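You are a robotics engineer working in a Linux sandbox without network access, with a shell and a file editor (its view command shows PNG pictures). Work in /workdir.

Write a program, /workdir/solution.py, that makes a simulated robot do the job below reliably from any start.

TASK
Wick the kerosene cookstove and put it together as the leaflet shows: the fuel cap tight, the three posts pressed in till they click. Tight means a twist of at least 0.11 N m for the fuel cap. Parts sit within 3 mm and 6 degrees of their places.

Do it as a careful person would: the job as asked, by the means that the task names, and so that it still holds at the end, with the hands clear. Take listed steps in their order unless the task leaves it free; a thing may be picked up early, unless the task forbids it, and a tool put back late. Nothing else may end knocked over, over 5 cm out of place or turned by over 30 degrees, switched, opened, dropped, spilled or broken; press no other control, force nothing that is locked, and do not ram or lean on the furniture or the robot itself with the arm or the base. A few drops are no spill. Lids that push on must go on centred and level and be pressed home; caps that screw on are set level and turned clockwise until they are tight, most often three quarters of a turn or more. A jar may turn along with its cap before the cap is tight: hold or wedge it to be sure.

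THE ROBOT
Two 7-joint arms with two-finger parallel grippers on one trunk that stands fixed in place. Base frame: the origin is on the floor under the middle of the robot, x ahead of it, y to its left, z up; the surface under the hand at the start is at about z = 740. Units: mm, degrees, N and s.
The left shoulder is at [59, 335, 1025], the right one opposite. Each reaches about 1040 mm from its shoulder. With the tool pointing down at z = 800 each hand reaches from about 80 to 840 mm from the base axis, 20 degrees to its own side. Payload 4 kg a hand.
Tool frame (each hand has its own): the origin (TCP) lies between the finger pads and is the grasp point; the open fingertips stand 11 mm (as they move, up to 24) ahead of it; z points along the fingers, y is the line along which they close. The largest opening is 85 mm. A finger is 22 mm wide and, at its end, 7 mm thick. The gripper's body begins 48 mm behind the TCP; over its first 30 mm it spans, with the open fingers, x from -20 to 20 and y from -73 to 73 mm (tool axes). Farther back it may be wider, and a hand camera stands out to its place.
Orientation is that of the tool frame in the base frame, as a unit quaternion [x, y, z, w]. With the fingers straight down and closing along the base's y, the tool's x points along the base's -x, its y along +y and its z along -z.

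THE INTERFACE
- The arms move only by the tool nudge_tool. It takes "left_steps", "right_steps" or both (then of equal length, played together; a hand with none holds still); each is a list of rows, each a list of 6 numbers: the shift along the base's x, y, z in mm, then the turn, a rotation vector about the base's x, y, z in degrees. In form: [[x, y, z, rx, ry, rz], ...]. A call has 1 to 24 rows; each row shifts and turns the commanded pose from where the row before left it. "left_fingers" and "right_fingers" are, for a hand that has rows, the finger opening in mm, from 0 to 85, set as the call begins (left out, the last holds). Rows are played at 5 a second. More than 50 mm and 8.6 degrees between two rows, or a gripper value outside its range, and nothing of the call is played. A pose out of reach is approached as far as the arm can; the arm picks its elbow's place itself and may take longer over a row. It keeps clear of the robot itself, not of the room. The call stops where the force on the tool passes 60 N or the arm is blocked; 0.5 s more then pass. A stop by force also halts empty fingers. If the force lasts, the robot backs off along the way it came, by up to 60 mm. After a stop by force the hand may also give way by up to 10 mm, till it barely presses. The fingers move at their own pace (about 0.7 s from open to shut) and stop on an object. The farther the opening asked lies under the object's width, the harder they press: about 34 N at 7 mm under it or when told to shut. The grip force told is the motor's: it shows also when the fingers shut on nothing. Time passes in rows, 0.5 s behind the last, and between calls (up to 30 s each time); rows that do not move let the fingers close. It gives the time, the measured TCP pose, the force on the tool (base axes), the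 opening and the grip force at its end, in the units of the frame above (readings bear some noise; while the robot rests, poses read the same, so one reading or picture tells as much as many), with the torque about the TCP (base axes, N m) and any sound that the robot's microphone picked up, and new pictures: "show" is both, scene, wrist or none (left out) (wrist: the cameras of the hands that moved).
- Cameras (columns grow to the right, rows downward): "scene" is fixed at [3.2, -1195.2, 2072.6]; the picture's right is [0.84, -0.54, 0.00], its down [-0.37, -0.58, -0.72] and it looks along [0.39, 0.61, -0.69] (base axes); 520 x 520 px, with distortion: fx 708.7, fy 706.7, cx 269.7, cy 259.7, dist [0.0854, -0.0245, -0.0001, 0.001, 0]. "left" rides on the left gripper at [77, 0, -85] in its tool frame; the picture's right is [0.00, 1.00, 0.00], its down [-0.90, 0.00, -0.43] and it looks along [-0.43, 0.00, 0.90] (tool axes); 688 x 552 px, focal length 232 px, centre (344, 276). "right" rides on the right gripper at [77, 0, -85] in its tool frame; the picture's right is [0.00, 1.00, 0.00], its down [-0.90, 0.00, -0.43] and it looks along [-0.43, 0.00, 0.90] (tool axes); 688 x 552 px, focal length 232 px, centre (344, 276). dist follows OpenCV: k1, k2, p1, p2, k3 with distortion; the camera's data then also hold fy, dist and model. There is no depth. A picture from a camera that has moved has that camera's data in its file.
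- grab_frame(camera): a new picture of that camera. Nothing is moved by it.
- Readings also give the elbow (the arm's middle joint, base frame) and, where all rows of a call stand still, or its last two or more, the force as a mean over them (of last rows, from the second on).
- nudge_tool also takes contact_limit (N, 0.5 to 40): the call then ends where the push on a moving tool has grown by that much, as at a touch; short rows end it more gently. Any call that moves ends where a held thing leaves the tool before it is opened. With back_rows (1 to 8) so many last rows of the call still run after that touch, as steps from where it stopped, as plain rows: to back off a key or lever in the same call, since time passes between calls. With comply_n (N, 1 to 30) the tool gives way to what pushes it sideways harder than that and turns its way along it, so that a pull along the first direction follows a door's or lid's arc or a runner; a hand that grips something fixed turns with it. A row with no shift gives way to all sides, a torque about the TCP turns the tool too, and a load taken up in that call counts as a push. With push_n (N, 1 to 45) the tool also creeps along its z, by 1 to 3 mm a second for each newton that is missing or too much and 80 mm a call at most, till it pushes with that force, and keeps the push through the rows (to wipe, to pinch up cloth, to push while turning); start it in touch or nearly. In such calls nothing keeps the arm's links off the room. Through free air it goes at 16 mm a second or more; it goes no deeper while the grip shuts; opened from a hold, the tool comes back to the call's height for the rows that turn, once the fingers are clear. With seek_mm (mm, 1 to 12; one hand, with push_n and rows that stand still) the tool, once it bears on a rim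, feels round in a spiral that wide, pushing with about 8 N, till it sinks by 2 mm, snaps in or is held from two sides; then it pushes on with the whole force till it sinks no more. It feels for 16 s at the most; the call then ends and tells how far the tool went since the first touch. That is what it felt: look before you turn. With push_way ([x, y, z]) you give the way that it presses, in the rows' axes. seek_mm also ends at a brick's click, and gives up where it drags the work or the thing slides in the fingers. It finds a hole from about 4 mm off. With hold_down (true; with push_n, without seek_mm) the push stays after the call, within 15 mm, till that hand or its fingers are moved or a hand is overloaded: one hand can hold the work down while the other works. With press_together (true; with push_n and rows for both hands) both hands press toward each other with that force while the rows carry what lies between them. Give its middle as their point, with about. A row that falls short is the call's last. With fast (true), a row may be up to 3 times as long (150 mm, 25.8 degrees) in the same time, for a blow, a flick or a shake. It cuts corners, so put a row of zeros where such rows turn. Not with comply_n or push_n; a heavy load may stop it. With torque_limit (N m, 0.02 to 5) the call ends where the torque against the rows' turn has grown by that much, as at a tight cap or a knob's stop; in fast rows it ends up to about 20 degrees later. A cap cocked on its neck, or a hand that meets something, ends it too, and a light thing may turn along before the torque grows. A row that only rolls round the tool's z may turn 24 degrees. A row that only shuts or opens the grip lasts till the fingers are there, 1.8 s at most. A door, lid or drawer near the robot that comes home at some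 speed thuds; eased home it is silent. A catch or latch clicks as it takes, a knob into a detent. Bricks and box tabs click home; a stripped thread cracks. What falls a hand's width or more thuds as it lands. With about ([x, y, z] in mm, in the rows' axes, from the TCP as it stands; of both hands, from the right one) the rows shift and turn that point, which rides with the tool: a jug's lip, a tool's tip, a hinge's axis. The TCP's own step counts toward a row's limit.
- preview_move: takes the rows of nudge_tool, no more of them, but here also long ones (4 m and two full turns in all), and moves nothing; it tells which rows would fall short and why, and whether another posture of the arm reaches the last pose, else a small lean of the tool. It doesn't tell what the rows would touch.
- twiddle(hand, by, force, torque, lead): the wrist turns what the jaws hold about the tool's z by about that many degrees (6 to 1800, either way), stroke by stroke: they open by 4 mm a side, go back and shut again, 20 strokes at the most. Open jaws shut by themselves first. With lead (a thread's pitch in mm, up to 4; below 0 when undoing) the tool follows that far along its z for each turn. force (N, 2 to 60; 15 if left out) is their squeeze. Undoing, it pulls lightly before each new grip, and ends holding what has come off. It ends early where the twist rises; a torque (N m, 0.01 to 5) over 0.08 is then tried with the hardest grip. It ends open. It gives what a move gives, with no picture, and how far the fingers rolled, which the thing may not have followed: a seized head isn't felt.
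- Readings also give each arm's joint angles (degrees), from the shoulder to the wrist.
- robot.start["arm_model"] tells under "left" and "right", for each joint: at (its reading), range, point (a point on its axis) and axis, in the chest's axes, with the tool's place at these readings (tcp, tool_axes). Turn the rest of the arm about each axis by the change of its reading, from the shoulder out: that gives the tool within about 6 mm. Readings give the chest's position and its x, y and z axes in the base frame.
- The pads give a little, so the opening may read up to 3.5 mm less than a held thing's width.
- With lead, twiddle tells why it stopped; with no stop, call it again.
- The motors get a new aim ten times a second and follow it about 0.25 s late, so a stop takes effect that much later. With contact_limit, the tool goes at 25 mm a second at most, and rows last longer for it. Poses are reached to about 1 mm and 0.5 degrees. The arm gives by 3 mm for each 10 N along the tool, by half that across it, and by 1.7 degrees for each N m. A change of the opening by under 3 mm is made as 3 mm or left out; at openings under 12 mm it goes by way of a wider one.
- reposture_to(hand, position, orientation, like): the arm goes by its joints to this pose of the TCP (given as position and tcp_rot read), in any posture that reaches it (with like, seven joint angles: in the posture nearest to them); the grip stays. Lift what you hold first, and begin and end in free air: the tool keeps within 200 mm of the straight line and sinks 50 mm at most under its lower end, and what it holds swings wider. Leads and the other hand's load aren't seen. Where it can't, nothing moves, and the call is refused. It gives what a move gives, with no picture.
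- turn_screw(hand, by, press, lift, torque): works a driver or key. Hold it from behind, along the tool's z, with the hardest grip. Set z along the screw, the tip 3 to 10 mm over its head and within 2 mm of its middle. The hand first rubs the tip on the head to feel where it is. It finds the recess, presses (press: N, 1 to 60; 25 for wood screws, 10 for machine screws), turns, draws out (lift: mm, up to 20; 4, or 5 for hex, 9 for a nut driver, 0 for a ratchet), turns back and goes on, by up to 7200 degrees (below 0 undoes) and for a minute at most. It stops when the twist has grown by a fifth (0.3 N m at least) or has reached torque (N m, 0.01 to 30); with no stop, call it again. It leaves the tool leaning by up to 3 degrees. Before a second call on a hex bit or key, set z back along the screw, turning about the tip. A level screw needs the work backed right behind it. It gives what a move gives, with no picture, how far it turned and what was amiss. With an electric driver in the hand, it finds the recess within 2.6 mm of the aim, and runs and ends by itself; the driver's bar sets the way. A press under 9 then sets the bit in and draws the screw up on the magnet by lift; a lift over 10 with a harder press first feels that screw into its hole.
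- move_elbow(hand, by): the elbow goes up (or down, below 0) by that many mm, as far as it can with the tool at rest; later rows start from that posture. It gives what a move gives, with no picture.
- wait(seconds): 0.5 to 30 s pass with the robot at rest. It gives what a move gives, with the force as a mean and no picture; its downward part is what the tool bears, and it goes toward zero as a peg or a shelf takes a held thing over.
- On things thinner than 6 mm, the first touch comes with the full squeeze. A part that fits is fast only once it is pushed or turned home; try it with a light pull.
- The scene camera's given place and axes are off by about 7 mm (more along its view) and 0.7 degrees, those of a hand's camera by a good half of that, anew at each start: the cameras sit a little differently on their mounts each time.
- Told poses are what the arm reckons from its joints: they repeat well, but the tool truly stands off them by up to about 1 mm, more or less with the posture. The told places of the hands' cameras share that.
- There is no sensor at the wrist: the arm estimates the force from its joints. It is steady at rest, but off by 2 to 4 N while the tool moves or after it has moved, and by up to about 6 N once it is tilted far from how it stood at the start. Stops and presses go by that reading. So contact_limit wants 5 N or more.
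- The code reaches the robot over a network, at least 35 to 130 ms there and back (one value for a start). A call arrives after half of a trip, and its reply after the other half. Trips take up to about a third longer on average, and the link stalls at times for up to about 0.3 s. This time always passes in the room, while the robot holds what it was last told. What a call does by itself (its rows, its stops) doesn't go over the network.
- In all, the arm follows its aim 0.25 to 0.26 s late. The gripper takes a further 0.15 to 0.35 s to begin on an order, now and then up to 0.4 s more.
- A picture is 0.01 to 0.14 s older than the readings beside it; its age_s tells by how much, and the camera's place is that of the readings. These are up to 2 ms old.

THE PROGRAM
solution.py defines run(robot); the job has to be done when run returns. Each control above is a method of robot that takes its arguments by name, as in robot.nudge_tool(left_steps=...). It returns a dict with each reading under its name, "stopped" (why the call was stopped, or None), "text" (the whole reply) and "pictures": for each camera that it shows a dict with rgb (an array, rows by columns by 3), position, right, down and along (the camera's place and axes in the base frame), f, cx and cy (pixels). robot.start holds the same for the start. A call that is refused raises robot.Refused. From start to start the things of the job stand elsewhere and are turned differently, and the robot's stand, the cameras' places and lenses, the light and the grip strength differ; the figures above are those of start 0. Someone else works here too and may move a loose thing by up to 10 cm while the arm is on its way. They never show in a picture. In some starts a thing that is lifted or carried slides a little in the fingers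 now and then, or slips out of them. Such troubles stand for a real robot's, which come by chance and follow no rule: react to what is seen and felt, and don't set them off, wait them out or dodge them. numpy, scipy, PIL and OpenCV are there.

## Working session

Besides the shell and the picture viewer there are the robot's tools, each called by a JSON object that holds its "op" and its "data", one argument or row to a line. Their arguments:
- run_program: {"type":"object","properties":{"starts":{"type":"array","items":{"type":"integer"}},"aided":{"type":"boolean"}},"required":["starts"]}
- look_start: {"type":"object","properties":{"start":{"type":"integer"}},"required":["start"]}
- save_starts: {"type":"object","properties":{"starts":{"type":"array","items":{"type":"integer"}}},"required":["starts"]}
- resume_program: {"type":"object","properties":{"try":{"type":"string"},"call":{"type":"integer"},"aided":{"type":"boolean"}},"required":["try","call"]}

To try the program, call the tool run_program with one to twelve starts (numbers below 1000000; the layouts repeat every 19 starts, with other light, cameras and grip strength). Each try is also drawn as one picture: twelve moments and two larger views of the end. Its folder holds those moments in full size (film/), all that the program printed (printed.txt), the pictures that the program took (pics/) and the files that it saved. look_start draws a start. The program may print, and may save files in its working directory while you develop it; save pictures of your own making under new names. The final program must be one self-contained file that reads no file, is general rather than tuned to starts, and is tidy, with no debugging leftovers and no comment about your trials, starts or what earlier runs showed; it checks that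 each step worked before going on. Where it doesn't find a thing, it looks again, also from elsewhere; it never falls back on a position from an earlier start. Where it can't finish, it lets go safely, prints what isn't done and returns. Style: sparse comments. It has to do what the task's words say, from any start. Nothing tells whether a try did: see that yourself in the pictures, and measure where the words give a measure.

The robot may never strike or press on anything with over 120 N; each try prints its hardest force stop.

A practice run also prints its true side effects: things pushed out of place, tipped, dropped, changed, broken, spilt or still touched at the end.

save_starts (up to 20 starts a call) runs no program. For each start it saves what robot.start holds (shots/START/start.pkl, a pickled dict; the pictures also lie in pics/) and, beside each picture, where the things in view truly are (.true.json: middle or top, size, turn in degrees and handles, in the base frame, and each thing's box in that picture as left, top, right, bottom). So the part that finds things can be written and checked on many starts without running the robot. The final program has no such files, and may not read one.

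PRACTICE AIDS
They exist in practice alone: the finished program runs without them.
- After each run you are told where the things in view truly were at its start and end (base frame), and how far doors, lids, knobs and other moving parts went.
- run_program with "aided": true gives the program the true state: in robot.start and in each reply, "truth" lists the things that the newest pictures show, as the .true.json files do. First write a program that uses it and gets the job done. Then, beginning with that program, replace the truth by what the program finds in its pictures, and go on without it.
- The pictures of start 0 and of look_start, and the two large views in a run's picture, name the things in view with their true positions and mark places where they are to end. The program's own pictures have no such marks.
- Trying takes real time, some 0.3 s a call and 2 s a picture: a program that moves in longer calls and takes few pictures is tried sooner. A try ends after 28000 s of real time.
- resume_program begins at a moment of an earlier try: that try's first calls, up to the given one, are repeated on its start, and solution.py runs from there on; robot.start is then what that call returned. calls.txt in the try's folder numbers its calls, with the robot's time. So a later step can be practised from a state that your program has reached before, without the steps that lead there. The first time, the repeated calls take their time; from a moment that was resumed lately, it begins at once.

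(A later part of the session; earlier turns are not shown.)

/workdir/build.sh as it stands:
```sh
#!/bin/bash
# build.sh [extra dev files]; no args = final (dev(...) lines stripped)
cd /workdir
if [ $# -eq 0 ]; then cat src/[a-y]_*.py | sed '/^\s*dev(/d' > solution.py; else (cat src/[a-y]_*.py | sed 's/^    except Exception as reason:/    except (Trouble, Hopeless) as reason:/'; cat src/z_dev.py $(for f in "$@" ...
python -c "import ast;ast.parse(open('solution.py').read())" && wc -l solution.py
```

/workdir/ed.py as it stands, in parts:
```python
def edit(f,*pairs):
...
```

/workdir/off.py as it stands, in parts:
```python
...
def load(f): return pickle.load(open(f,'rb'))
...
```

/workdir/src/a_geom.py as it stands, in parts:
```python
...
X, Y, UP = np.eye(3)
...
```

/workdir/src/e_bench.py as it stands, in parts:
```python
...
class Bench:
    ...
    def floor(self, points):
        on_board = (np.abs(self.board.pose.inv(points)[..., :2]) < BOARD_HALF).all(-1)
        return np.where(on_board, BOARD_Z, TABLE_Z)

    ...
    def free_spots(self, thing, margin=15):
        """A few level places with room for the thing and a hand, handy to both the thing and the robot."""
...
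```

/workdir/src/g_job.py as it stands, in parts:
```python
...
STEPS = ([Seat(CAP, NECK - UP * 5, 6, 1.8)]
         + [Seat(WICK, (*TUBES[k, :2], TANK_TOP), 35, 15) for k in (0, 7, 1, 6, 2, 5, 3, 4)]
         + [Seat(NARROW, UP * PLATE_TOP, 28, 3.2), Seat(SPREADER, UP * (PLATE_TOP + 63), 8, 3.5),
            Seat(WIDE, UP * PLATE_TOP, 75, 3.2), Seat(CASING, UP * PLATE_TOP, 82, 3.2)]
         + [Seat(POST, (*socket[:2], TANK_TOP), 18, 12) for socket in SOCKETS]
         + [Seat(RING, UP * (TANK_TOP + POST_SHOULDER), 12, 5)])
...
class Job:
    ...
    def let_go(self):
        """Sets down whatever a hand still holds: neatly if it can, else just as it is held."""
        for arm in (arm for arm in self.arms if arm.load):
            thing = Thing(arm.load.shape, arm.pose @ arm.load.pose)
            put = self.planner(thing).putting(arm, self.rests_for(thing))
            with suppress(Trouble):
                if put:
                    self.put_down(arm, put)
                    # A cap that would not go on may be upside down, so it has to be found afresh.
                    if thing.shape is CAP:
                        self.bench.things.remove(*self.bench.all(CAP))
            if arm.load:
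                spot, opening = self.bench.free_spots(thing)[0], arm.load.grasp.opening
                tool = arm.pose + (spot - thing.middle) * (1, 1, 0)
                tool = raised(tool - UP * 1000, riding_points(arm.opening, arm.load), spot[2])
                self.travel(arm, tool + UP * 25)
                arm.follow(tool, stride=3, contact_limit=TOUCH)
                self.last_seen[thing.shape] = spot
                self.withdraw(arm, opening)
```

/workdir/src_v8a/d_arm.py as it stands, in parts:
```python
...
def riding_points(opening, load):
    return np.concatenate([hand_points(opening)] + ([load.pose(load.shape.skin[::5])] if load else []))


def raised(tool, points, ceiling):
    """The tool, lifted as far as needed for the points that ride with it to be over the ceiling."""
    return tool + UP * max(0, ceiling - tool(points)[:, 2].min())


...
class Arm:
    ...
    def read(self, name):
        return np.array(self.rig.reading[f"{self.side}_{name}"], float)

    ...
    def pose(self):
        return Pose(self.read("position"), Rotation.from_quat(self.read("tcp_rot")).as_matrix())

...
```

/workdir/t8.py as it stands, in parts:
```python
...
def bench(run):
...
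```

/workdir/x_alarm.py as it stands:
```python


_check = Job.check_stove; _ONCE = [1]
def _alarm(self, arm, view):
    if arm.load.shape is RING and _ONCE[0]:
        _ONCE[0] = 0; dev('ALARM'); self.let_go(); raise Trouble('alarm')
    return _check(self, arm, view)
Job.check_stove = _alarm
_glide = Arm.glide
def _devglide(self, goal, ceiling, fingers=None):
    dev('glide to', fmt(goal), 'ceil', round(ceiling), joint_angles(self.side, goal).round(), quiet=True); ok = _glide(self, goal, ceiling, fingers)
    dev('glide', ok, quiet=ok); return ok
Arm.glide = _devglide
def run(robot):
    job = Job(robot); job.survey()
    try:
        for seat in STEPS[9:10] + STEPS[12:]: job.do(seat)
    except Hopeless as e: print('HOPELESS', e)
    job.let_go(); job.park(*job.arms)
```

```bash
cd /workdir; cat src/e_bench.py src/f_plan.py src/z_dev.py
```

```text
# ---------------------------------------------------------------- what is where

HEADROOM = 25.0
COUNTS = {WICK: len(TUBES), POST: len(SOCKETS)}


def parking(side, stove):
    return Pose((470, stove[1] + (400 if side == "left" else -500), 1100), tool_axes(0, 12))


def is_clear(shape, found):
    """Whether a fit leaves little doubt. A post is a mirror, so that much of its outline never shows."""
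    return found.support > 0.65 or shape is POST and found.evidence > 35


class Thing:
    def __init__(self, shape, pose, views=(), fitted=False):
        self.shape, self.pose, self.views, self.fitted = shape, pose, list(views), fitted

    @property
    def middle(self):
        return self.pose(self.shape.middle)

    @property
    def points(self):
        return self.pose(self.shape.skin)

    @property
    def is_askew(self):
        return not is_level(self.pose) and 5 < self.pose.tilt < 175

    def holds(self, rod):
        return norm((rod.pose.p - self.pose.p) * (1, 1, 0.5)) < 10


class Bench:
    """The stove, the board and all parts that have been found. A part that is lost or held has no place here."""

    def __init__(self, stove, views):
        self.stove = Thing(STOVE, stove)
        self.board = Thing(BOARD, fit(BOARD, Pose(stove(X * BOARD_AHEAD)), views, (5, 5, 0, 0, 0, 1)).pose)
        self.things, self.phantoms = [self.stove], []
        self.parking = {side: parking(side, stove.p) for side in SIDES}

    def all(self, shape, fitted=False):
        return [thing for thing in self.things if thing.shape is shape and thing.fitted == fitted]

    def missing(self, shape):
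        return COUNTS.get(shape, 1) - sum(thing.shape is shape for thing in self.things)

    def forget(self, thing):
        """Drops a thing that turned out not to be at its place."""
        self.things.remove(thing)
        self.phantoms.append(thing)

    def add(self, thing, clear=False):
        """Takes in a thing that seems to show, unless it is known or the same sight has misled too often."""
        def alike(others):
            return sum(other.shape is thing.shape and norm(other.middle - thing.middle) < 12 for other in others)

        new = not alike(self.things) and alike(self.phantoms) < (5 if clear else 2)
        if new:
            self.things.append(thing)
        return new

    def ceiling(self, place=np.zeros(3), radius=np.inf, but=None):
        """The height over which a hand may travel, everywhere or just round one place."""
        points = np.concatenate([thing.points for thing in self.things if thing is not but])
        return points[norm(points[:, :2] - place[:2]) < radius, 2].max(initial=BOARD_Z) + HEADROOM

    def floor(self, points):
        on_board = (np.abs(self.board.pose.inv(points)[..., :2]) < BOARD_HALF).all(-1)
        return np.where(on_board, BOARD_Z, TABLE_Z)

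    def cloud(self, but=None):
        return np.concatenate([thing.points for thing in self.things + [self.board] if thing is not but])

    def screens(self, point, but=None):
        return [(thing.shape, thing.pose) for thing in self.things
                if thing is not but and norm((thing.middle - point)[:2]) < 170]

    def room(self, places):
        """How far each place lies, in plan, from every thing and from the leaflet and walls."""
        points = self.cloud()
        return cKDTree(points[np.abs(points[:, 2] - BOARD_Z) > 0.01, :2]).query(places[..., :2])[0]

    def free_spots(self, thing, margin=15):
        """A few level places with room for the thing and a hand, handy to both the thing and the robot."""
        spots = self.board.pose(grid((-280, -460, 0), (100, 420, 0), 20).reshape(-1, 3))
        spots[:, 2] = self.floor(spots)
        rim = spots[:, None] + polar(thing.shape.radius + margin, np.arange(0, 360, 45))
        room = self.room(spots) - thing.shape.radius
        usable = (self.floor(rim) == spots[:, 2:]).all(1) & (room > 35) & (spots[:, 0] > 430)
        cost = norm(spots - thing.middle) / 3 + np.abs(spots[:, 0] - 520) - np.minimum(room, 140)
        chosen = []
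        for spot in spots[usable][np.argsort(cost[usable])]:
            if len(chosen) < 4 and all(norm(spot - other) > 110 for other in chosen):
                chosen.append(spot)
        return chosen

    def gaps(self, shape, pose):
        """How far the pose lies over the floor, and how far its points lie from all known things."""
        points = pose(shape.skin)
        others = cKDTree(np.concatenate([thing.points for thing in self.things]))
        return np.percentile(points[:, 2] - self.floor(points), 1), others.query(points[::3])[0]

    def rests_freely(self, shape, pose):
        """Whether the pose stands on the floor, outside all known things."""
        over_floor, apart = self.gaps(shape, pose)
        in_leaflet = (np.abs(self.board.pose.inv(pose(shape.middle)) - (260, 0, 0)) < (100, 212, 99)).all()
        return -4 < over_floor < 7 and not in_leaflet and np.mean(apart < min(4, shape.radius / 3)) < 0.08

    def is_propped(self, shape, pose):
        """Whether the pose touches a known thing without passing through it."""
        over_floor, apart = self.gaps(shape, pose)
        return over_floor > -4 and apart.min() < 6 and np.mean(apart < 2) < 0.12

    def views_of(self, shape, pose, edges):
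        views = nearest(edges.views, pose(shape.middle))
        for view in views:
            view.screens = self.screens(pose.p)
        return views

    def room_on(self, edges):
        rows, columns = edges.places.shape[:2]
        return np.kron(self.room(edges.places[::2, ::2]), np.ones((2, 2)))[:rows, :columns]

    def sightings(self, shape, count, edges):
        """The fits of the shape on the floor, each with its views, the clearest first."""
        standing = shape in STANDS.values()
        allowed = self.room_on(edges) > min(8, shape.radius / 3)
        rests, found = resting(shape, (BOARD_Z,) if standing else (TABLE_Z, BOARD_Z)), []
        # A rod on end shows so little that it would never compete with one on its side.
        groups = [list(group) for _, group in groupby(rests, lambda rest: shape in HOLDERS and rest.tilt < 45)]
        for poses in (poses for group in groups for poses in edges.peaks(shape, group, allowed, 2 * count + 2)):
            views = self.views_of(shape, poses[0], edges)
            fits = [refit(shape, pose, views) for pose in poses]
            fits += [fit_leaning(shape, pose, views) for pose in poses if abs(pose.axis[2]) < 1e-6]
            best = max((f for f in fits if self.rests_freely(shape, f.pose)),
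                       key=lambda f: f.evidence + 0.04 * f.count * is_level(f.pose), default=None)
            if best and colour_fits(shape, best.pose, views):
                found.append((best, views))
        found.sort(key=lambda pair: -pair[0].support)
        dev('search', shape.name, np.round([f.support for f, _ in found], 2))
        least = 0.28 if standing else 0.46 if shape is WICK else 0.38
        return [(best, views) for best, views in found if best.support > least]

    def perch(self, shape, edges):
        """The clearest fit of the shape on or against other things, with its views, or None."""
        plain, found = BARE_RING if shape is RING else shape, []
        allowed = self.room_on(edges) < max(shape.radius, shape.height / 2)
        for pose in edges.likeliest(plain, perching(plain, self.ceiling() - HEADROOM), allowed, 30):
            views = self.views_of(shape, pose, edges)
            best = fit_leaning(plain, pose, views, (9, 7, 5, 3, 2, 1.5))
            if shape is RING and best.support > 0.3:
                best = max((fit_leaning(RING, best.pose @ spin(a), views) for a in range(0, 120, 6)),
                           key=lambda f: f.evidence)
            convincing = best.support > 0.48 and (shape is not WICK or best.evidence > 27)
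            if convincing and self.is_propped(shape, best.pose) and colour_fits(shape, best.pose, views):
                found.append((best, views))
        dev('perch', shape.name, sorted(((round(f.support, 2), f.count, (f.pose(shape.middle) - self.stove.pose.p).round().astype(int).tolist(), round(f.pose.tilt)) for f, _ in found), reverse=True)[:6])
        return max(found, key=lambda pair: pair[0].evidence, default=None)

    def on_stove(self, thing):
        return norm((thing.middle - self.stove.pose.p)[:2]) < STOVE.radius

    def in_holder(self, thing):
        return not thing.is_askew and any(holder.holds(thing) for holder in self.all(HOLDERS.get(thing.shape)))

    def empty_holders(self, rod):
        return [holder for holder in self.all(HOLDERS[rod]) if not any(map(holder.holds, self.all(rod)))]

    def search_holders(self, rod, edges):
        """Adds the missing rods that stand in a holder, be it a known one or not."""
        for holder in self.empty_holders(rod):
            views = [view for view in nearest(edges.views, holder.middle, 3) if view.shows(holder.middle)]
            if self.missing(rod) and views and is_filled(holder.shape, holder.pose, views):
                self.add(Thing(rod, holder.pose))
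        unseen = min(self.missing(rod), COUNTS[rod] - len(self.all(HOLDERS[rod])))
        for (pose, _, _), _ in self.sightings(STANDS[rod], unseen, edges) if unseen > 0 else ():
            if self.missing(rod) and self.rests_freely(STANDS[rod], pose) and self.add(Thing(rod, pose)):
                self.things.append(Thing(HOLDERS[rod], pose))

    def stray_posts(self, edges):
        """The fits, with their views, of posts that stand on the tank or lean out of a holder or a socket."""
        on_tank, found = np.abs(norm((edges.places - self.stove.pose.p)[..., :2]) - 85) < 22, []
        for pose, in edges.peaks(POST, [Pose(UP * (BOARD_Z + TANK_TOP))], on_tank, 5):
            views = self.views_of(POST, pose, edges)
            found.append((refit(POST, pose, views), views))
        mouths = [holder.pose(UP * holder.shape.height) for holder in self.all(HOLDERS[POST])]
        for mouth in (*mouths, *self.stove.pose(SOCKETS)):
            views = self.views_of(POST, Pose(mouth), edges)
            if views[0].shows(mouth):
                found.append((fit_caught(POST, mouth, views), views))
        dev('stray', [(f'{f.support:.2f}/{f.count}', round(f.pose.tilt), f.pose(POST.middle).round().tolist()) for f, _ in found if f.evidence > 8])
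        return [(best, views) for best, views in found if best.evidence > 18]

    def search(self, shape, edges, aloft=False):
        """Adds the missing parts of this shape that show in the edge map; with aloft, also ones that are propped up."""
        if shape in HOLDERS and not aloft:
            self.search_holders(shape, edges)
        if not self.missing(shape):
            return
        sightings = self.sightings(shape, self.missing(shape), edges)
        clearest = max((found.support for found, _ in sightings), default=0)
        perch = aloft and clearest < 0.7 and self.perch(shape, edges)
        propped = [perch] if perch and perch[0].support > clearest + 0.06 else []
        if aloft and shape is POST:
            propped += self.stray_posts(edges)
        sightings = propped + sightings
        if shape is POST:
            sightings.sort(key=lambda pair: -pair[0].evidence)

        def take(found, views):
            fits_in = self.is_propped if any(found is other for other, _ in propped) else self.rests_freely
            if self.missing(shape) and fits_in(shape, found.pose):
                self.add(Thing(shape, found.pose, views), is_clear(shape, found))

        if shape in HOLDERS and aloft:
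            # A rod that lies across a holder or leans in it hides its hole too, so it has to be counted first.
            for found, views in sightings:
                if is_clear(shape, found) and (shape is POST or 30 < found.pose.tilt < 150):
                    take(found, views)
            self.search_holders(shape, edges)
        for found, views in sightings:
            take(found, views)


# ---------------------------------------------------------------- choosing how to hold a part

Grasp = namedtuple("Grasp", "pose width opening cost")
Move = namedtuple("Move", "cost arm grasp pick put")
LOOK_BACK, ELBOW_ROOM, STEEPEST = 55.0, 40.0, 63.0


def pinch(pitch, low, width, opening, past=None, wall=0.0, cost=0.0):
    """A grasp in the part's frame. The fingers lean by pitch, end low over the foot and reach past the axis."""
    sin, cos = abs(np.sin(np.radians(pitch))), np.cos(np.radians(pitch))
    past = 11 + 4 * sin if past is None else past
    tip = Pose(((past - 11 * cos) * np.sign(pitch), wall, low + 11 * sin), tool_axes(0, pitch))
    return Grasp(tip @ Pose(-UP * tip_reach(width)), width, opening, cost + (pitch / 45) ** 2 + 0.3 * (pitch < 0))


def moved(grasp, change):
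    return grasp._replace(pose=change @ grasp.pose)


def end_for_end(shape):
    return Pose(UP * shape.height, turn(X * 180))


def by_the_ends(lean, aside, opening):
    """A grasp of a lying wick from end to end, for one that has rolled against something."""
    past = 3.2 - abs(np.sin(np.radians(lean))) * (11 + abs(aside))
    tip = Pose(WICK.middle, np.c_[Y, UP, X]) @ Pose(R=turn(-Y * lean)) @ Pose((aside, 0, past))
    return Grasp(tip @ Pose(-UP * tip_reach(57)), 57, opening, 2 + abs(aside) / 6 + (70 - opening) / 8)


# Steep grasps stand a lying part up; those across it only turn or shift it.
LEANS, STEEP, ACROSS = (0, 15, 28, 40), (45, 58, -45, -58), (72, 90, 108, -72, -90, -108)
GRASPS = {
    CAP: [pinch(a, low, 30, 46, cost=low / 20) for a in LEANS for low in (3, 7)]
    + [moved(pinch(a, 3, 30, 46, past=12), change) for a in STEEP for change in (Pose(), end_for_end(CAP))]
    + [pinch(a, -2, 30, 46, past=9) for a in (90, -90)],
    WICK: [pinch(a, 41.5, 8, 24) for a in LEANS] + [pinch(a, 34, 8, 24, past=2.6, cost=1) for a in STEEP]
    + [pinch(a, low, 8, 17, past=2.6, cost=low / 50) for a in ACROSS[:2] for low in (18, 32)]
    + [by_the_ends(way * lean, way * aside, opening)
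       for lean, aside in ((0, 0), (0, 7), (6, 6)) for way in (1, -1)[:1 + bool(aside)] for opening in (70, 64)],
    NARROW: [pinch(a, low, 55, 74, cost=low / 25) for a in LEANS for low in (42, 54)]
    + [pinch(a, 36, 55, 74, cost=2) for a in STEEP] + [pinch(a, 24, 55, 70, cost=2) for a in ACROSS[:3]],
    SPREADER: [pinch(a, 11, 14, 32) for a in LEANS + (50, 58, -15, -28)]
    + [pinch(a, abs(a) / 5 - 22, 59, 72, past=5) for a in (105, 118, 130, -105, -118, -130)],
    WIDE: [pinch(a, low, 3.8, 20, wall=wall, cost=(low - 62) / 12)
           for a in (0, 14, 26, 36) for low in (62, 67, 73) for wall in (-45.3, 45.3)]
    + [pinch(a, 69, 3.8, 20, wall=wall, cost=1) for a in STEEP[:2] for wall in (-45.3, 45.3)],
    CASING: [pinch(a, 83, 3.8, 20, wall=wall) for a in (0, 12, 22, 32) + STEEP[:2] for wall in (-57, 57)],
    POST: [pinch(a, 98 + a / 6, 13.6, 30) for a in LEANS]
    + [pinch(a, low, 13.6, 30, past=5, cost=1) for a in STEEP for low in (70, 95)]
    + [pinch(a, low, 13.6, 24, past=4.5, cost=abs(low - 57) / 30) for a in ACROSS for low in (25, 57, 90)],
    RING: [moved(pinch(a, 5.5, 6.9, 26, cost=way / 300), spin(LUGS[0]) @ Pose(X * 52) @ spin(way))
           for a in (0, 12, 24, 34) for way in (0, 180)],
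}


def on_shoulder(grasp):
    """The pinch of a post's pin that leans like grasp and bears on the shoulder with the fingers' lowest edge."""
    x, _, z = grasp.pose.axis
    return pinch(round(np.degrees(np.arctan2(x, -z))), POST_SHOULDER + 1, 7, 22, past=-22 * z)


def back(tool, distance=LOOK_BACK):
    return tool @ Pose(-UP * distance)


def released(grasp):
    return min(grasp.opening, max(grasp.width + 8, 13))


class Planner:
    """Weighs the ways to work on one thing by the arms' postures and by the room round the hand."""

    def __init__(self, bench, arms, thing, failed=()):
        self.bench, self.arms, self.thing, self.failed = bench, arms, thing, failed
        self.clouds = {}
        for arm, other in (arms, arms[::-1]):
            parked = bench.parking[other.side](grid((-90, -90, -420), (90, 90, 30), 30).reshape(-1, 3))
            self.clouds[arm] = np.concatenate([bench.cloud(but=thing), parked])

    def crowding(self, arm, tool, opening, sweep=0.0):
        """0 with room to spare, 1 at the least room allowed, infinite beyond; the hand comes from sweep back."""
        boxes = hand_boxes(opening)
        corners = tool(hand_points(opening))
        over_floor = (corners[:, 2] - self.bench.floor(corners)).reshape(-1, 8).min(1)
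        boxes[:, 4] -= sweep
        q = tool.inv(self.clouds[arm])
        q = q[(np.abs(q[:, 0]) < 120) & (np.abs(q[:, 1]) < 100) & (q[:, 2] < 45) & (q[:, 2] > -460)]
        apart = norm(np.maximum(boxes[:, None, ::2] - q, q - boxes[:, None, 1::2]).clip(0)).min(1, initial=99)
        fingers = np.arange(len(boxes)) < 4
        least, ample = np.where(fingers, 0.7, 4), np.where(fingers, 5, 16)
        worst = ((ample - np.minimum(apart, over_floor + 0.3)) / (ample - least)).max()
        return np.inf if worst > 1 else max(worst, 0) ** 2

    def is_hidden(self, pose, eye):
        """Whether the stove stands between the eye and the thing's middle."""
        to_stove = self.bench.stove.pose.inv
        return STOVE.hides(to_stove(pose([self.thing.shape.middle])), to_stove(eye))[0]

    def effort(self, arm, tool, riding, ceiling):
        """The strain of working at the pose, of looking at it and of lifting things away from it."""
        if 180 - tool.tilt > STEEPEST:
            return np.inf
        across = MIRROR[arm.side][1] * (tool.p - self.bench.stove.pose.p)[1]
        total = strain(arm.side, tool) + (max(0, across) / 200) ** 2
        for pose in (back(tool), raised(tool, riding, ceiling)):
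            if total < np.inf:
                total += strain(arm.side, pose) / 2
        return total

    def options(self, arm, grasp, poses):
        """(effort, pose) for each turn of each pose about its own axis, the easiest first."""
        shape, rated = self.thing.shape, []
        riding = riding_points(grasp.width, Load(shape, grasp.pose.inv, grasp))
        for pose in poses:
            ceiling = self.bench.ceiling(pose.p, shape.radius + ELBOW_ROOM, self.thing)
            turns = range(0, 360, 120) if shape is RING else bearing(pose.R[2]) + np.arange(0, 360, 15)
            rated += [(self.effort(arm, p @ grasp.pose, riding, ceiling), p) for p in (pose @ spin(a) for a in turns)]
        return sorted((option for option in rated if option[0] < np.inf), key=lambda option: option[0])

    def roomiest(self, arm, grasp, options, limit, picking=False):
        """The cheapest option under limit. To pick, the hand comes along its axis; else it goes straight up or down."""
        best, opening = None, grasp.opening if picking else released(grasp)
        for effort, pose in options:
            if effort >= limit:
                break
            tool = pose @ grasp.pose
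            cost = effort + 1.5 * self.crowding(arm, tool, opening, LOOK_BACK * picking)
            if picking and cost < limit:
                # The fingertips move forward as they close.
                scrapes = self.crowding(arm, tool, grasp.width) == np.inf
                cost += np.inf if scrapes else 3 * self.is_hidden(pose, back(tool)(arm.mount.p))
            if cost < limit and all(self.crowding(arm, tool + UP * h, opening) < np.inf for h in (20, 55)):
                limit, best = cost, pose
        return (limit, best) if best else (np.inf, None)

    def putting(self, arm, targets):
        """The best of the targets for what the arm holds, or None."""
        grasp = arm.load.grasp
        return self.roomiest(arm, grasp, self.options(arm, grasp, targets), np.inf)[1]

    def holds(self, pose):
        """Each grasp with the poses of the thing that it applies to."""
        shape = self.thing.shape
        return [(grasp, [pose] + [pose @ end_for_end(shape)] * (shape in REVERSIBLE)) for grasp in GRASPS[shape]]

    def fishing(self):
        """Holds from straight above for a wick in a tight spot; the closing fingers shift and turn it into line."""
        wick, rated = self.thing.pose @ spin(bearing(self.thing.pose.R[2])), []
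        cloud = self.bench.cloud(but=self.thing)
        cloud = cloud[norm((cloud - self.thing.middle)[:, :2]) < 65]
        core = wick(np.outer(np.arange(1, WICK.height, 2), UP))
        lengthwise, aside = grid((-6, -4), (WICK.height + 6, 4), 1).reshape(-1, 2).T
        pivots, inward = wick(np.outer(lengthwise, UP)), np.clip(lengthwise, 4, WICK.height - 4)
        for skew in range(-32, 33, 8):
            R = tool_axes(bearing(wick.axis) + skew, 0)
            tips = pivots + np.outer(aside, R[:, 1])
            tips[:, 2] = wick(np.outer(inward, UP))[:, 2] - 2.6
            (x, y, z), (core_x, core_y, _) = (((points - tips[:, None]) @ R).T for points in (cloud, core))
            stray = np.where(np.abs(core_x) < 11, np.abs(core_y), 0).max(0)
            for opening in (12.5, 15, 18, 21, 24):
                # A finger may graze the wick, which gives way, but nothing else.
                room = np.minimum(0.65 * (opening / 2 - stray) - 0.9, 3)
                for _, half, _, outer, _, end in hand_boxes(opening)[:4:2]:
                    apart = np.hypot((np.abs(x) - half).clip(0), (np.abs(y) - outer).clip(0))
                    room = np.minimum(room, apart.min(0, where=z < end - tip_reach(opening) + 0.7, initial=3))
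                costs = np.where(room > 0.7, 4 - room + abs(skew) / 40 + np.abs(lengthwise - inward) / 20, np.inf)
                k = np.argmin(costs)
                lined_up = wick.turned(UP * skew, pivots[k]) + aside[k] * R[:, 1]
                rated.append((costs[k], opening, lined_up, back(Pose(tips[k], R), tip_reach(8))))
        return [(Grasp(pose.inv @ tool @ spin(way), 8, opening, cost + 3), [pose])
                for cost, opening, pose, tool in sorted(rated, key=lambda hold: hold[0])[:4] for way in (0, 180)]

    def move(self, targets, holds=None, limit=99):
        """The best way to take the thing to one of the targets, or None. Pick and put are poses of the thing."""
        best = Move(limit, *[None] * 4)
        for grasp, stances in sorted(holds or self.holds(self.thing.pose), key=lambda hold: hold[0].cost):
            for arm in self.arms:
                picks = targets and grasp.cost < best.cost and self.options(arm, grasp, stances)
                puts = picks and self.options(arm, grasp, targets)
                if puts:
                    base = grasp.cost + 0.4 * arm.at(self.bench.parking[arm.side], 15, 8)
                    base += 0.7 * sum(move.arm is arm and move.grasp is grasp for move in self.failed)
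                    spare = best.cost - base
                    put_cost, put = self.roomiest(arm, grasp, puts, spare - picks[0][0])
                    pick_cost, pick = self.roomiest(arm, grasp, picks, spare - put_cost, picking=True)
                    if pick:
                        best = Move(base + pick_cost + put_cost, arm, grasp, pick, put)
        return best if best.arm else None

    def laying(self, targets):
        """The best way to lay the thing on its side so that a second move can take it to a target, or None."""
        shape = self.thing.shape
        holds = self.holds(self.thing.pose) + (self.fishing() if shape is WICK else [])
        for spot in self.bench.free_spots(self.thing, 48)[:2] + self.bench.free_spots(self.thing):
            poses = [on_floor(shape, turn(polar(90, a))) + spot for a in range(0, 360, 30)]
            if not self.move(poses, holds):
                continue
            seconds = [(self.move(targets, self.holds(pose), 7), pose) for pose in poses]
            for limit in (4, 5, 7):
                first = self.move([pose for second, pose in seconds if second and second.cost < limit], holds)
                if first:
                    return first
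        return None

    def tipping(self):
        """The best way to set an overturned spreader on edge, so that it settles on its foot when let go."""
        poses = [on_floor(SPREADER, turn(polar(tilt, a))) for tilt in (50, 62, 73) for a in range(0, 360, 30)]
        return self.move([pose + spot for spot in self.bench.free_spots(self.thing)[:2] for pose in poses])


import pickle, time
from PIL import Image
_JOB = []; _init = Job.__init__
def _devinit(self, robot): _init(self, robot); _JOB[:] = [self]
Job.__init__ = _devinit
_N = [0]; _RIG = []
_view, _call = Arm.view, Rig.call
def _devview(self):
    v = _view(self); _N[0] += 1; v.n = _N[0]
    pic = self.rig.reading['pictures'][self.side]
    d = {k: x for k, x in pic.items() if k != 'rgb'}
    d.update(side=self.side, p=v.tool.p, R=v.tool.R, opening=v.opening, mount=(self.mount.p, self.mount.R), truth=self.rig.reading.get('truth'), call=self.rig.__dict__.get('n', 0))
    ld = self.load; job = _JOB[0] if _JOB else None
    d['load'] = ld and (ld.shape.name, ld.pose.p, ld.pose.R, ld.grasp.width)
    if job and job.bench: d['things'] = [(t.shape.name, t.pose.p, t.pose.R, t.fitted) for t in job.bench.things]; d['stove'] = (job.stoves[self].p, job.stoves[self].R)
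    pickle.dump(d, open(f'v{_N[0]:03d}.pkl', 'wb')); Image.fromarray(v.rgb).save(f'v{_N[0]:03d}.png', compress_level=1)
    log('view', _N[0], self.side)
    return v
def log(*a):
    with open('log.txt', 'a') as f: print(*a, file=f)
def _devcall(self, name, **a):
    _RIG[:] = [self]; t = time.time(); r = _call(self, name, **a); self.n = self.__dict__.get('n', 0) + 1
    h = a.get('hand') or ('left' if 'left_steps' in a else 'right')
    if name not in ('grab_frame',):
        extra = [l[:150] for l in r['text'].split('\n') if not l.startswith(('left_', 'right_', 'chest', 'time', 'left joints', 'right joints'))]
        opts = {k: v for k, v in a.items() if not k.endswith('steps') and k not in ('hand', 'position', 'orientation', 'like')}
        log(self.n, name[:5], h[0], len(a.get(h + '_steps', [])), opts or '', 't', r.get('time'), f'({time.time() - t:.1f})', r.get(h + '_position'), 'F', r.get(h + '_ft_force'), 'T', r.get(h + '_ft_torque'), 'o', r.get(h + '_opening'), 'q', [int(x) for x in r.get(h + '_joint angles', [])], extra or '')
    return r
Arm.view, Rig.call = _devview, _devcall
def fmt(P): return f'{P.p.round(1)} ax{P.axis.round(3)} yaw{bearing(P.R[:, 0]):.1f}'
def dev(*a, quiet=False): log('#-' if quiet else '##', *a)
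NAMES = {WICK: 'cotton wick'}
def versus(shape, pose):
    """estimate minus truth"""
    c = pose(shape.middle); L = [t for t in _RIG[0].reading.get('truth') or [] if t['name'] == NAMES.get(shape, shape.name)]
    if not L: return '-'
    t = min(L, key=lambda t: norm(c - t['centre']))
    return f"err{(c - t['centre']).round(1)} tilt {pose.tilt:.1f}/{t['tilt']}"
```

```bash
cd /workdir; ls runs | tail -12; ls runs/044*start228* ; tail -30 runs/044*start228*/calls.txt | cut -c1-330; cat runs/044*start228*/printed.txt
```

```text
043_start6
043_start7
044_start224
044_start225
044_start226
044_start227
044_start228
044_start229
044_start230
045_start226
045_start228
046_start228
calls.txt
film
film.png
pics
printed.txt
solution.py
626 1303.1 s grab_frame
627 1336.3 s nudge_tool
628 1338.1 s nudge_tool
629 1341.3 s nudge_tool
630 1342.3 s nudge_tool
631 1343.1 s nudge_tool
632 1343.3 s grab_frame
633 1345.3 s nudge_tool
634 1345.4 s grab_frame
635 1347.5 s nudge_tool
636 1347.6 s grab_frame
637 1381.3 s nudge_tool
638 1382.4 s nudge_tool
639 1384.8 s nudge_tool
640 1385.6 s nudge_tool
641 1385.7 s grab_frame
642 1387.1 s nudge_tool
643 1387.2 s grab_frame
644 1388.9 s nudge_tool
645 1389.0 s grab_frame
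646 1410.5 s nudge_tool
647 1413.0 s nudge_tool
648 1413.8 s nudge_tool
649 1413.9 s grab_frame
650 1415.2 s nudge_tool
651 1415.3 s grab_frame
652 1417.7 s nudge_tool
653 1417.8 s grab_frame
654 1441.8 s nudge_tool
655 1442.8 s nudge_tool
the fuel cap is not where it was; trying again
the left arm did not get where it should; trying again
the pot ring slipped out of the hand; trying again
the pot ring does not sit in its place; trying again
the pot ring is out of reach; trying again
the pot ring is out of reach; trying again
the pot ring is out of reach; trying again
Stopped: the pot ring is not to be found. Not done: pot ring.
```

View /workdir/runs/044_start228/film.png

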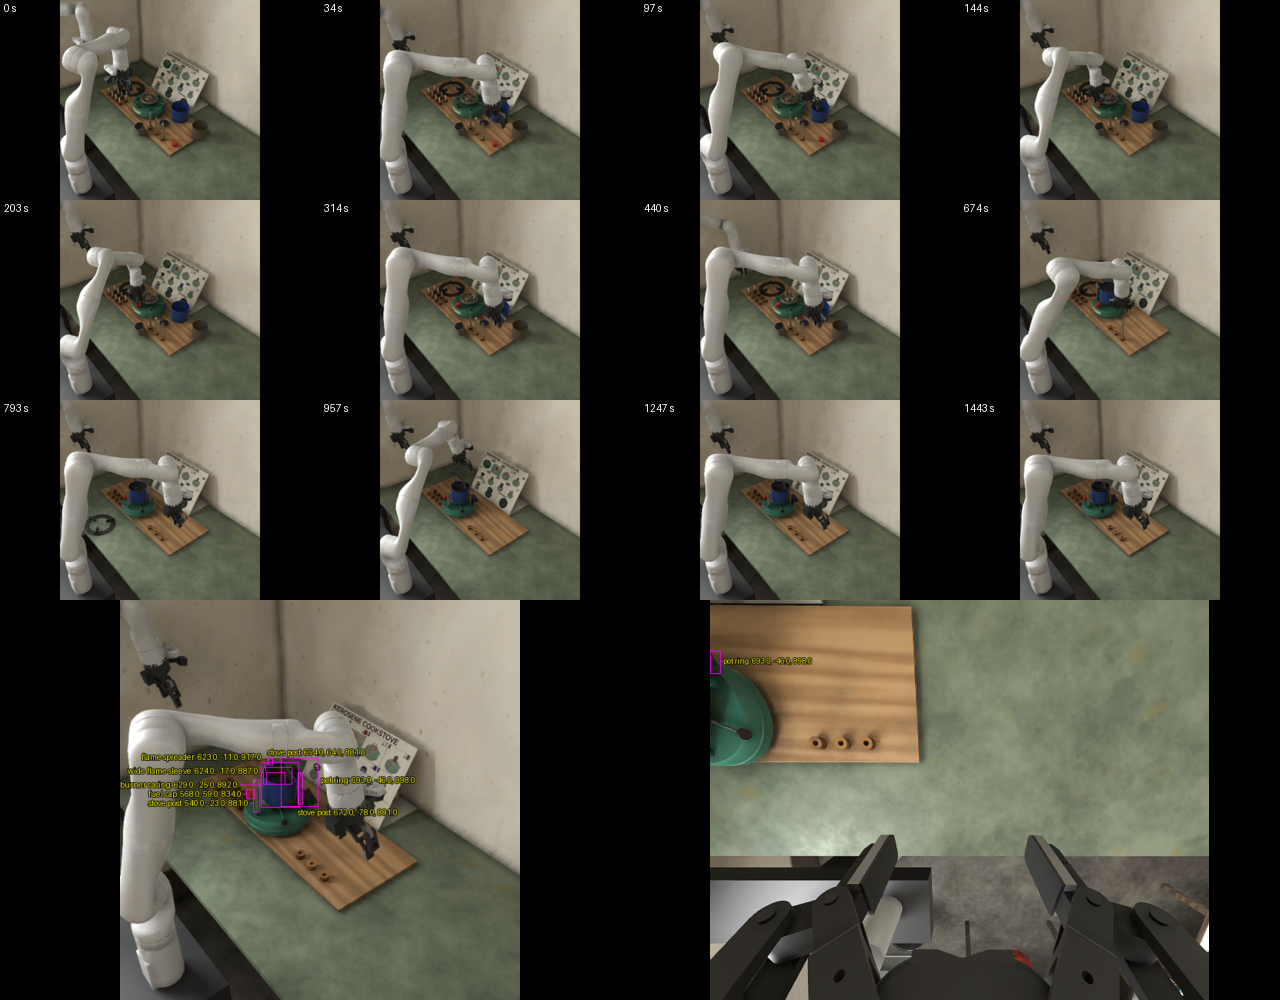

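```bash
cd /workdir; grep -n -v nudge_tool runs/044_start228/calls.txt | sed -n '45,85p'; echo; grep -n "reposture\|move_elbow" runs/044_start228/calls.txt; tail -30 runs/046_start228/log.txt | cut -c1-260
```

```text
237:237 393.5 s grab_frame
245:245 405.6 s grab_frame
247:247 410.5 s move_elbow
249:249 411.8 s grab_frame
258:258 424.7 s grab_frame
266:266 437.2 s grab_frame
268:268 441.5 s move_elbow
270:270 443.0 s grab_frame
279:279 455.2 s grab_frame
286:286 466.3 s grab_frame
289:289 470.1 s grab_frame
296:296 482.6 s grab_frame
303:303 494.1 s grab_frame
306:306 498.7 s grab_frame
313:313 511.1 s grab_frame
319:319 521.3 s grab_frame
323:323 529.4 s grab_frame
331:331 541.6 s grab_frame
338:338 550.0 s grab_frame
341:341 554.3 s grab_frame
348:348 565.7 s grab_frame
356:356 580.0 s grab_frame
359:359 584.5 s grab_frame
366:366 595.0 s grab_frame
373:373 609.1 s grab_frame
375:375 612.4 s move_elbow
377:377 613.8 s grab_frame
386:386 628.2 s grab_frame
400:400 645.8 s grab_frame
408:408 657.5 s grab_frame
422:422 675.7 s move_elbow
424:424 677.0 s grab_frame
431:431 687.7 s grab_frame
446:446 711.4 s grab_frame
454:454 723.2 s grab_frame
460:460 738.5 s reposture_to
470:470 758.9 s grab_frame
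472:472 760.2 s grab_frame
474:474 762.3 s grab_frame
476:476 764.2 s grab_frame
480:480 800.0 s grab_frame

32:32 55.5 s move_elbow
190:190 319.5 s move_elbow
208:208 350.7 s move_elbow
247:247 410.5 s move_elbow
268:268 441.5 s move_elbow
375:375 612.4 s move_elbow
422:422 675.7 s move_elbow
460:460 738.5 s reposture_to
487:487 813.7 s move_elbow
174 move_ l 0 {'by': 300} t 274.1 (0.7) [721.8, 198.5, 993.8] F [2.1, 0.0, -0.4] T [-0.13, 0.25, -0.15] o 26.4 q [-12, 42, -21, 66, -17, 55, 65] ['left hand out of reach, approached as far as the arm can: row 1']
#- glide True
175 nudge l 6  t 275.9 (1.3) [721.2, 198.5, 829.3] F [1.0, -1.4, 0.9] T [0.12, 0.16, 0.04] o 26.4 q [-14, 54, -24, 77, -17, 35, 75] 
#- aim [-0.3 -0.3  0.1] [ 0.  -0.1  0.1]
view 32 left
## again pot ring 0.62 [-1.2  0.6  0. ] err[-0.7  0.7  0. ] tilt 0.0/0
177 nudge l 1  t 276.9 (0.7) [722.7, 194.7, 822.2] F [0.9, -0.8, 0.9] T [0.08, 0.14, 0.04] o 26.4 q [-14, 55, -24, 76, -17, 34, 75] 
#- aim [ 0.1 -0.9 -0.3] [ 0.  -0.1 -0.2]
178 nudge l 1  t 277.8 (0.6) [722.5, 195.0, 822.4] F [0.8, -0.8, 0.7] T [0.07, 0.12, 0.05] o 26.4 q [-14, 55, -24, 76, -17, 34, 75] 
#- aim [-0.1 -0.6 -0.1] [ 0.  -0.1 -0.2]
179 nudge l 12 {'contact_limit': 7.0} t 280.8 (2.0) [735.3, 172.4, 784.1] F [1.4, -1.0, 0.4] T [0.19, 0.32, -0.17] o 26.4 q [-10, 60, -22, 74, -18, 32, 76] 
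#- aim [-0.6 -0.5  0.5] [ 0.  -0.1 -0.2]
180 nudge l 1  t 281.6 (0.6) [735.2, 172.7, 784.3] F [1.5, -1.0, 0.4] T [0.19, 0.33, -0.17] o 26.4 q [-10, 60, -22, 74, -18, 32, 76] 
#- aim [-0.7 -0.2  0.7] [ 0.  -0.1 -0.2]
181 nudge l 1  t 282.6 (0.7) [735.8, 173.5, 783.8] F [1.5, -0.7, 0.7] T [0.2, 0.15, -0.1] o 26.4 q [-10, 60, -22, 74, -19, 31, 76] 
#- aim [-0.1  0.6  0.2] [ 0.1 -0.2  0.4]
182 nudge l 1 {'left_fingers': 0.0} t 284.0 (3.2) [735.6, 173.4, 783.5] F [1.4, -0.3, 1.1] T [-0.03, 0.05, -0.18] o 6.8 q [-10, 60, -22, 74, -19, 31, 76] 
#- aim [-0.2  0.3 -0.2] [ 0.1 -0.1  0.3]
183 nudge l 7  t 286.0 (3.1) [735.2, 173.3, 1005.2] F [2.3, -0.5, -5.3] T [-0.21, 0.22, -0.05] o 6.8 q [-8, 43, -19, 61, -16, 57, 62] 
#- aim [-0.4 -0.1  0.3] [-0.3 -0.  -0.1]
#- glide to [ 696.5  -96.9 1004.6] ax[ 0.281 -0.484 -0.829] yaw-59.9 ceil 973 [ 27.  47.   0.  53. -22.  53.  42.]
184 nudge l 8  t 288.4 (2.8) [697.5, -97.5, 1004.3] F [1.9, -0.9, -4.3] T [-0.02, 0.2, 0.08] o 6.8 q [21, 47, -13, 52, -10, 51, 36] 
#- aim [ 1.  -0.6 -0.3] [-0.4  0.1  0. ]
#- glide True
185 nudge l 2  t 289.4 (1.3) [697.4, -96.6, 997.7] F [3.3, -0.4, -3.5] T [-0.04, 0.39, -0.1] o 6.8 q [21, 47, -13, 53, -9, 50, 36] 
#- aim [0.9 0.3 0.1] [0.1 0.1 0. ]
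view 33 left
## load pot ring nominal err[-1.1  1.3  0.2] tilt 0.2/0
##   fit 0.54/75 err[-1.   0.2 -1.1] tilt 0.7/0
## ALARM
```

```bash
cd /workdir; python - <<'E'
import re
s=open('x_alarm.py').read()
s=s.replace("STEPS[9:10] + STEPS[12:]","STEPS")
open('x_alarm.py','w').write(s)
from ed import edit
edit('g_job.py',("""                spot, opening = self.bench.free_spots(thing)[0], arm.load.grasp.opening
                tool = arm.pose + (spot - thing.middle) * (1, 1, 0)
                tool = raised(tool - UP * 1000, riding_points(arm.opening, arm.load), spot[2])
""","""                spot, opening = (*self.bench.free_spots(thing), self.last_seen[thing.shape])[0], arm.load.grasp.opening
                tool = arm.pose + (spot - arm.pose(arm.load.pose(thing.shape.middle))) * (1, 1, 0)
                tool = raised(tool - UP * 1000, riding_points(arm.opening, arm.load), self.bench.floor(spot))
"""))
E
./build.sh x_alarm.py; grep -n "def evidence" -A4 src/*.py
```

```text
1904 solution.py
src/b_view.py:86:    def evidence(self):
src/b_view.py-87-        """Edges found count for the pose, edges missed against it."""
src/b_view.py-88-        return (self.support - 0.3) * self.count
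src/b_view.py-89-
src/b_view.py-90-
```

{"op": "run_program", "data": {
  "starts": [228],
  "aided": true
}}

```text
start 228: the program ran to its end; ended at 1166 s after 616 calls; force stops 0; side effects: none; picture: runs/047_start228/film.png
truly, at the start (base frame, mm): cotton wick middle [595.0, 105.0, 781.0], turned -90.0 degrees; cotton wick middle [595.0, 153.0, 781.0], turned -90.0 degrees; cotton wick middle [595.0, 201.0, 781.0], turned -90.0 degrees; cotton wick middle [595.0, 249.0, 781.0], turned -90.0 degrees; cotton wick middle [547.0, 105.0, 781.0], turned -90.0 degrees; cotton wick middle [547.0, 153.0, 781.0], turned -90.0 degrees; cotton wick middle [547.0, 201.0, 781.0], turned -90.0 degrees; cotton wick middle [547.0, 249.0, 781.0], turned -90.0 degrees; narrow flame sleeve middle [497.0, -213.0, 782.0], turned -106.0 degrees; flame spreader middle [659.0, -239.0, 764.0], turned -8.0 degrees; wide flame sleeve middle [760.0, -450.0, 793.0], turned 65.0 degrees; burner casing middle [778.0, -255.0, 799.0], turned -90.0 degrees; pot ring middle [715.0, 209.0, 764.0], turned -89.0 degrees; fuel cap middle [591.0, -420.0, 761.0], turned -116.0 degrees; stove post middle [565.0, -220.0, 820.0], turned -90.0 degrees; stove post middle [565.0, -280.0, 820.0], turned -90.0 degrees
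truly, at the end (base frame, mm): narrow flame sleeve middle [656.0, -29.0, 877.0], turned -146.0 degrees; flame spreader middle [655.0, -29.0, 917.0], turned 49.0 degrees; wide flame sleeve middle [658.0, -30.0, 884.0], turned 72.0 degrees; burner casing middle [664.0, -35.0, 893.0], turned -69.0 degrees; pot ring middle [694.0, -75.0, 921.0], turned -109.0 degrees; fuel cap middle [572.0, 2.0, 834.0], turned -20.0 degrees; stove post middle [734.0, -57.0, 881.0], turned -153.0 degrees; stove post middle [642.0, 53.0, 881.0], turned -75.0 degrees; stove post middle [593.0, -83.0, 881.0], turned -144.0 degrees
the pot ring slipped out of the hand; trying again
the pot ring does not sit in its place; trying again
the pot ring does not sit in its place; trying again
the pot ring does not sit in its place; trying again
HOPELESS the pot ring is not to be found
```

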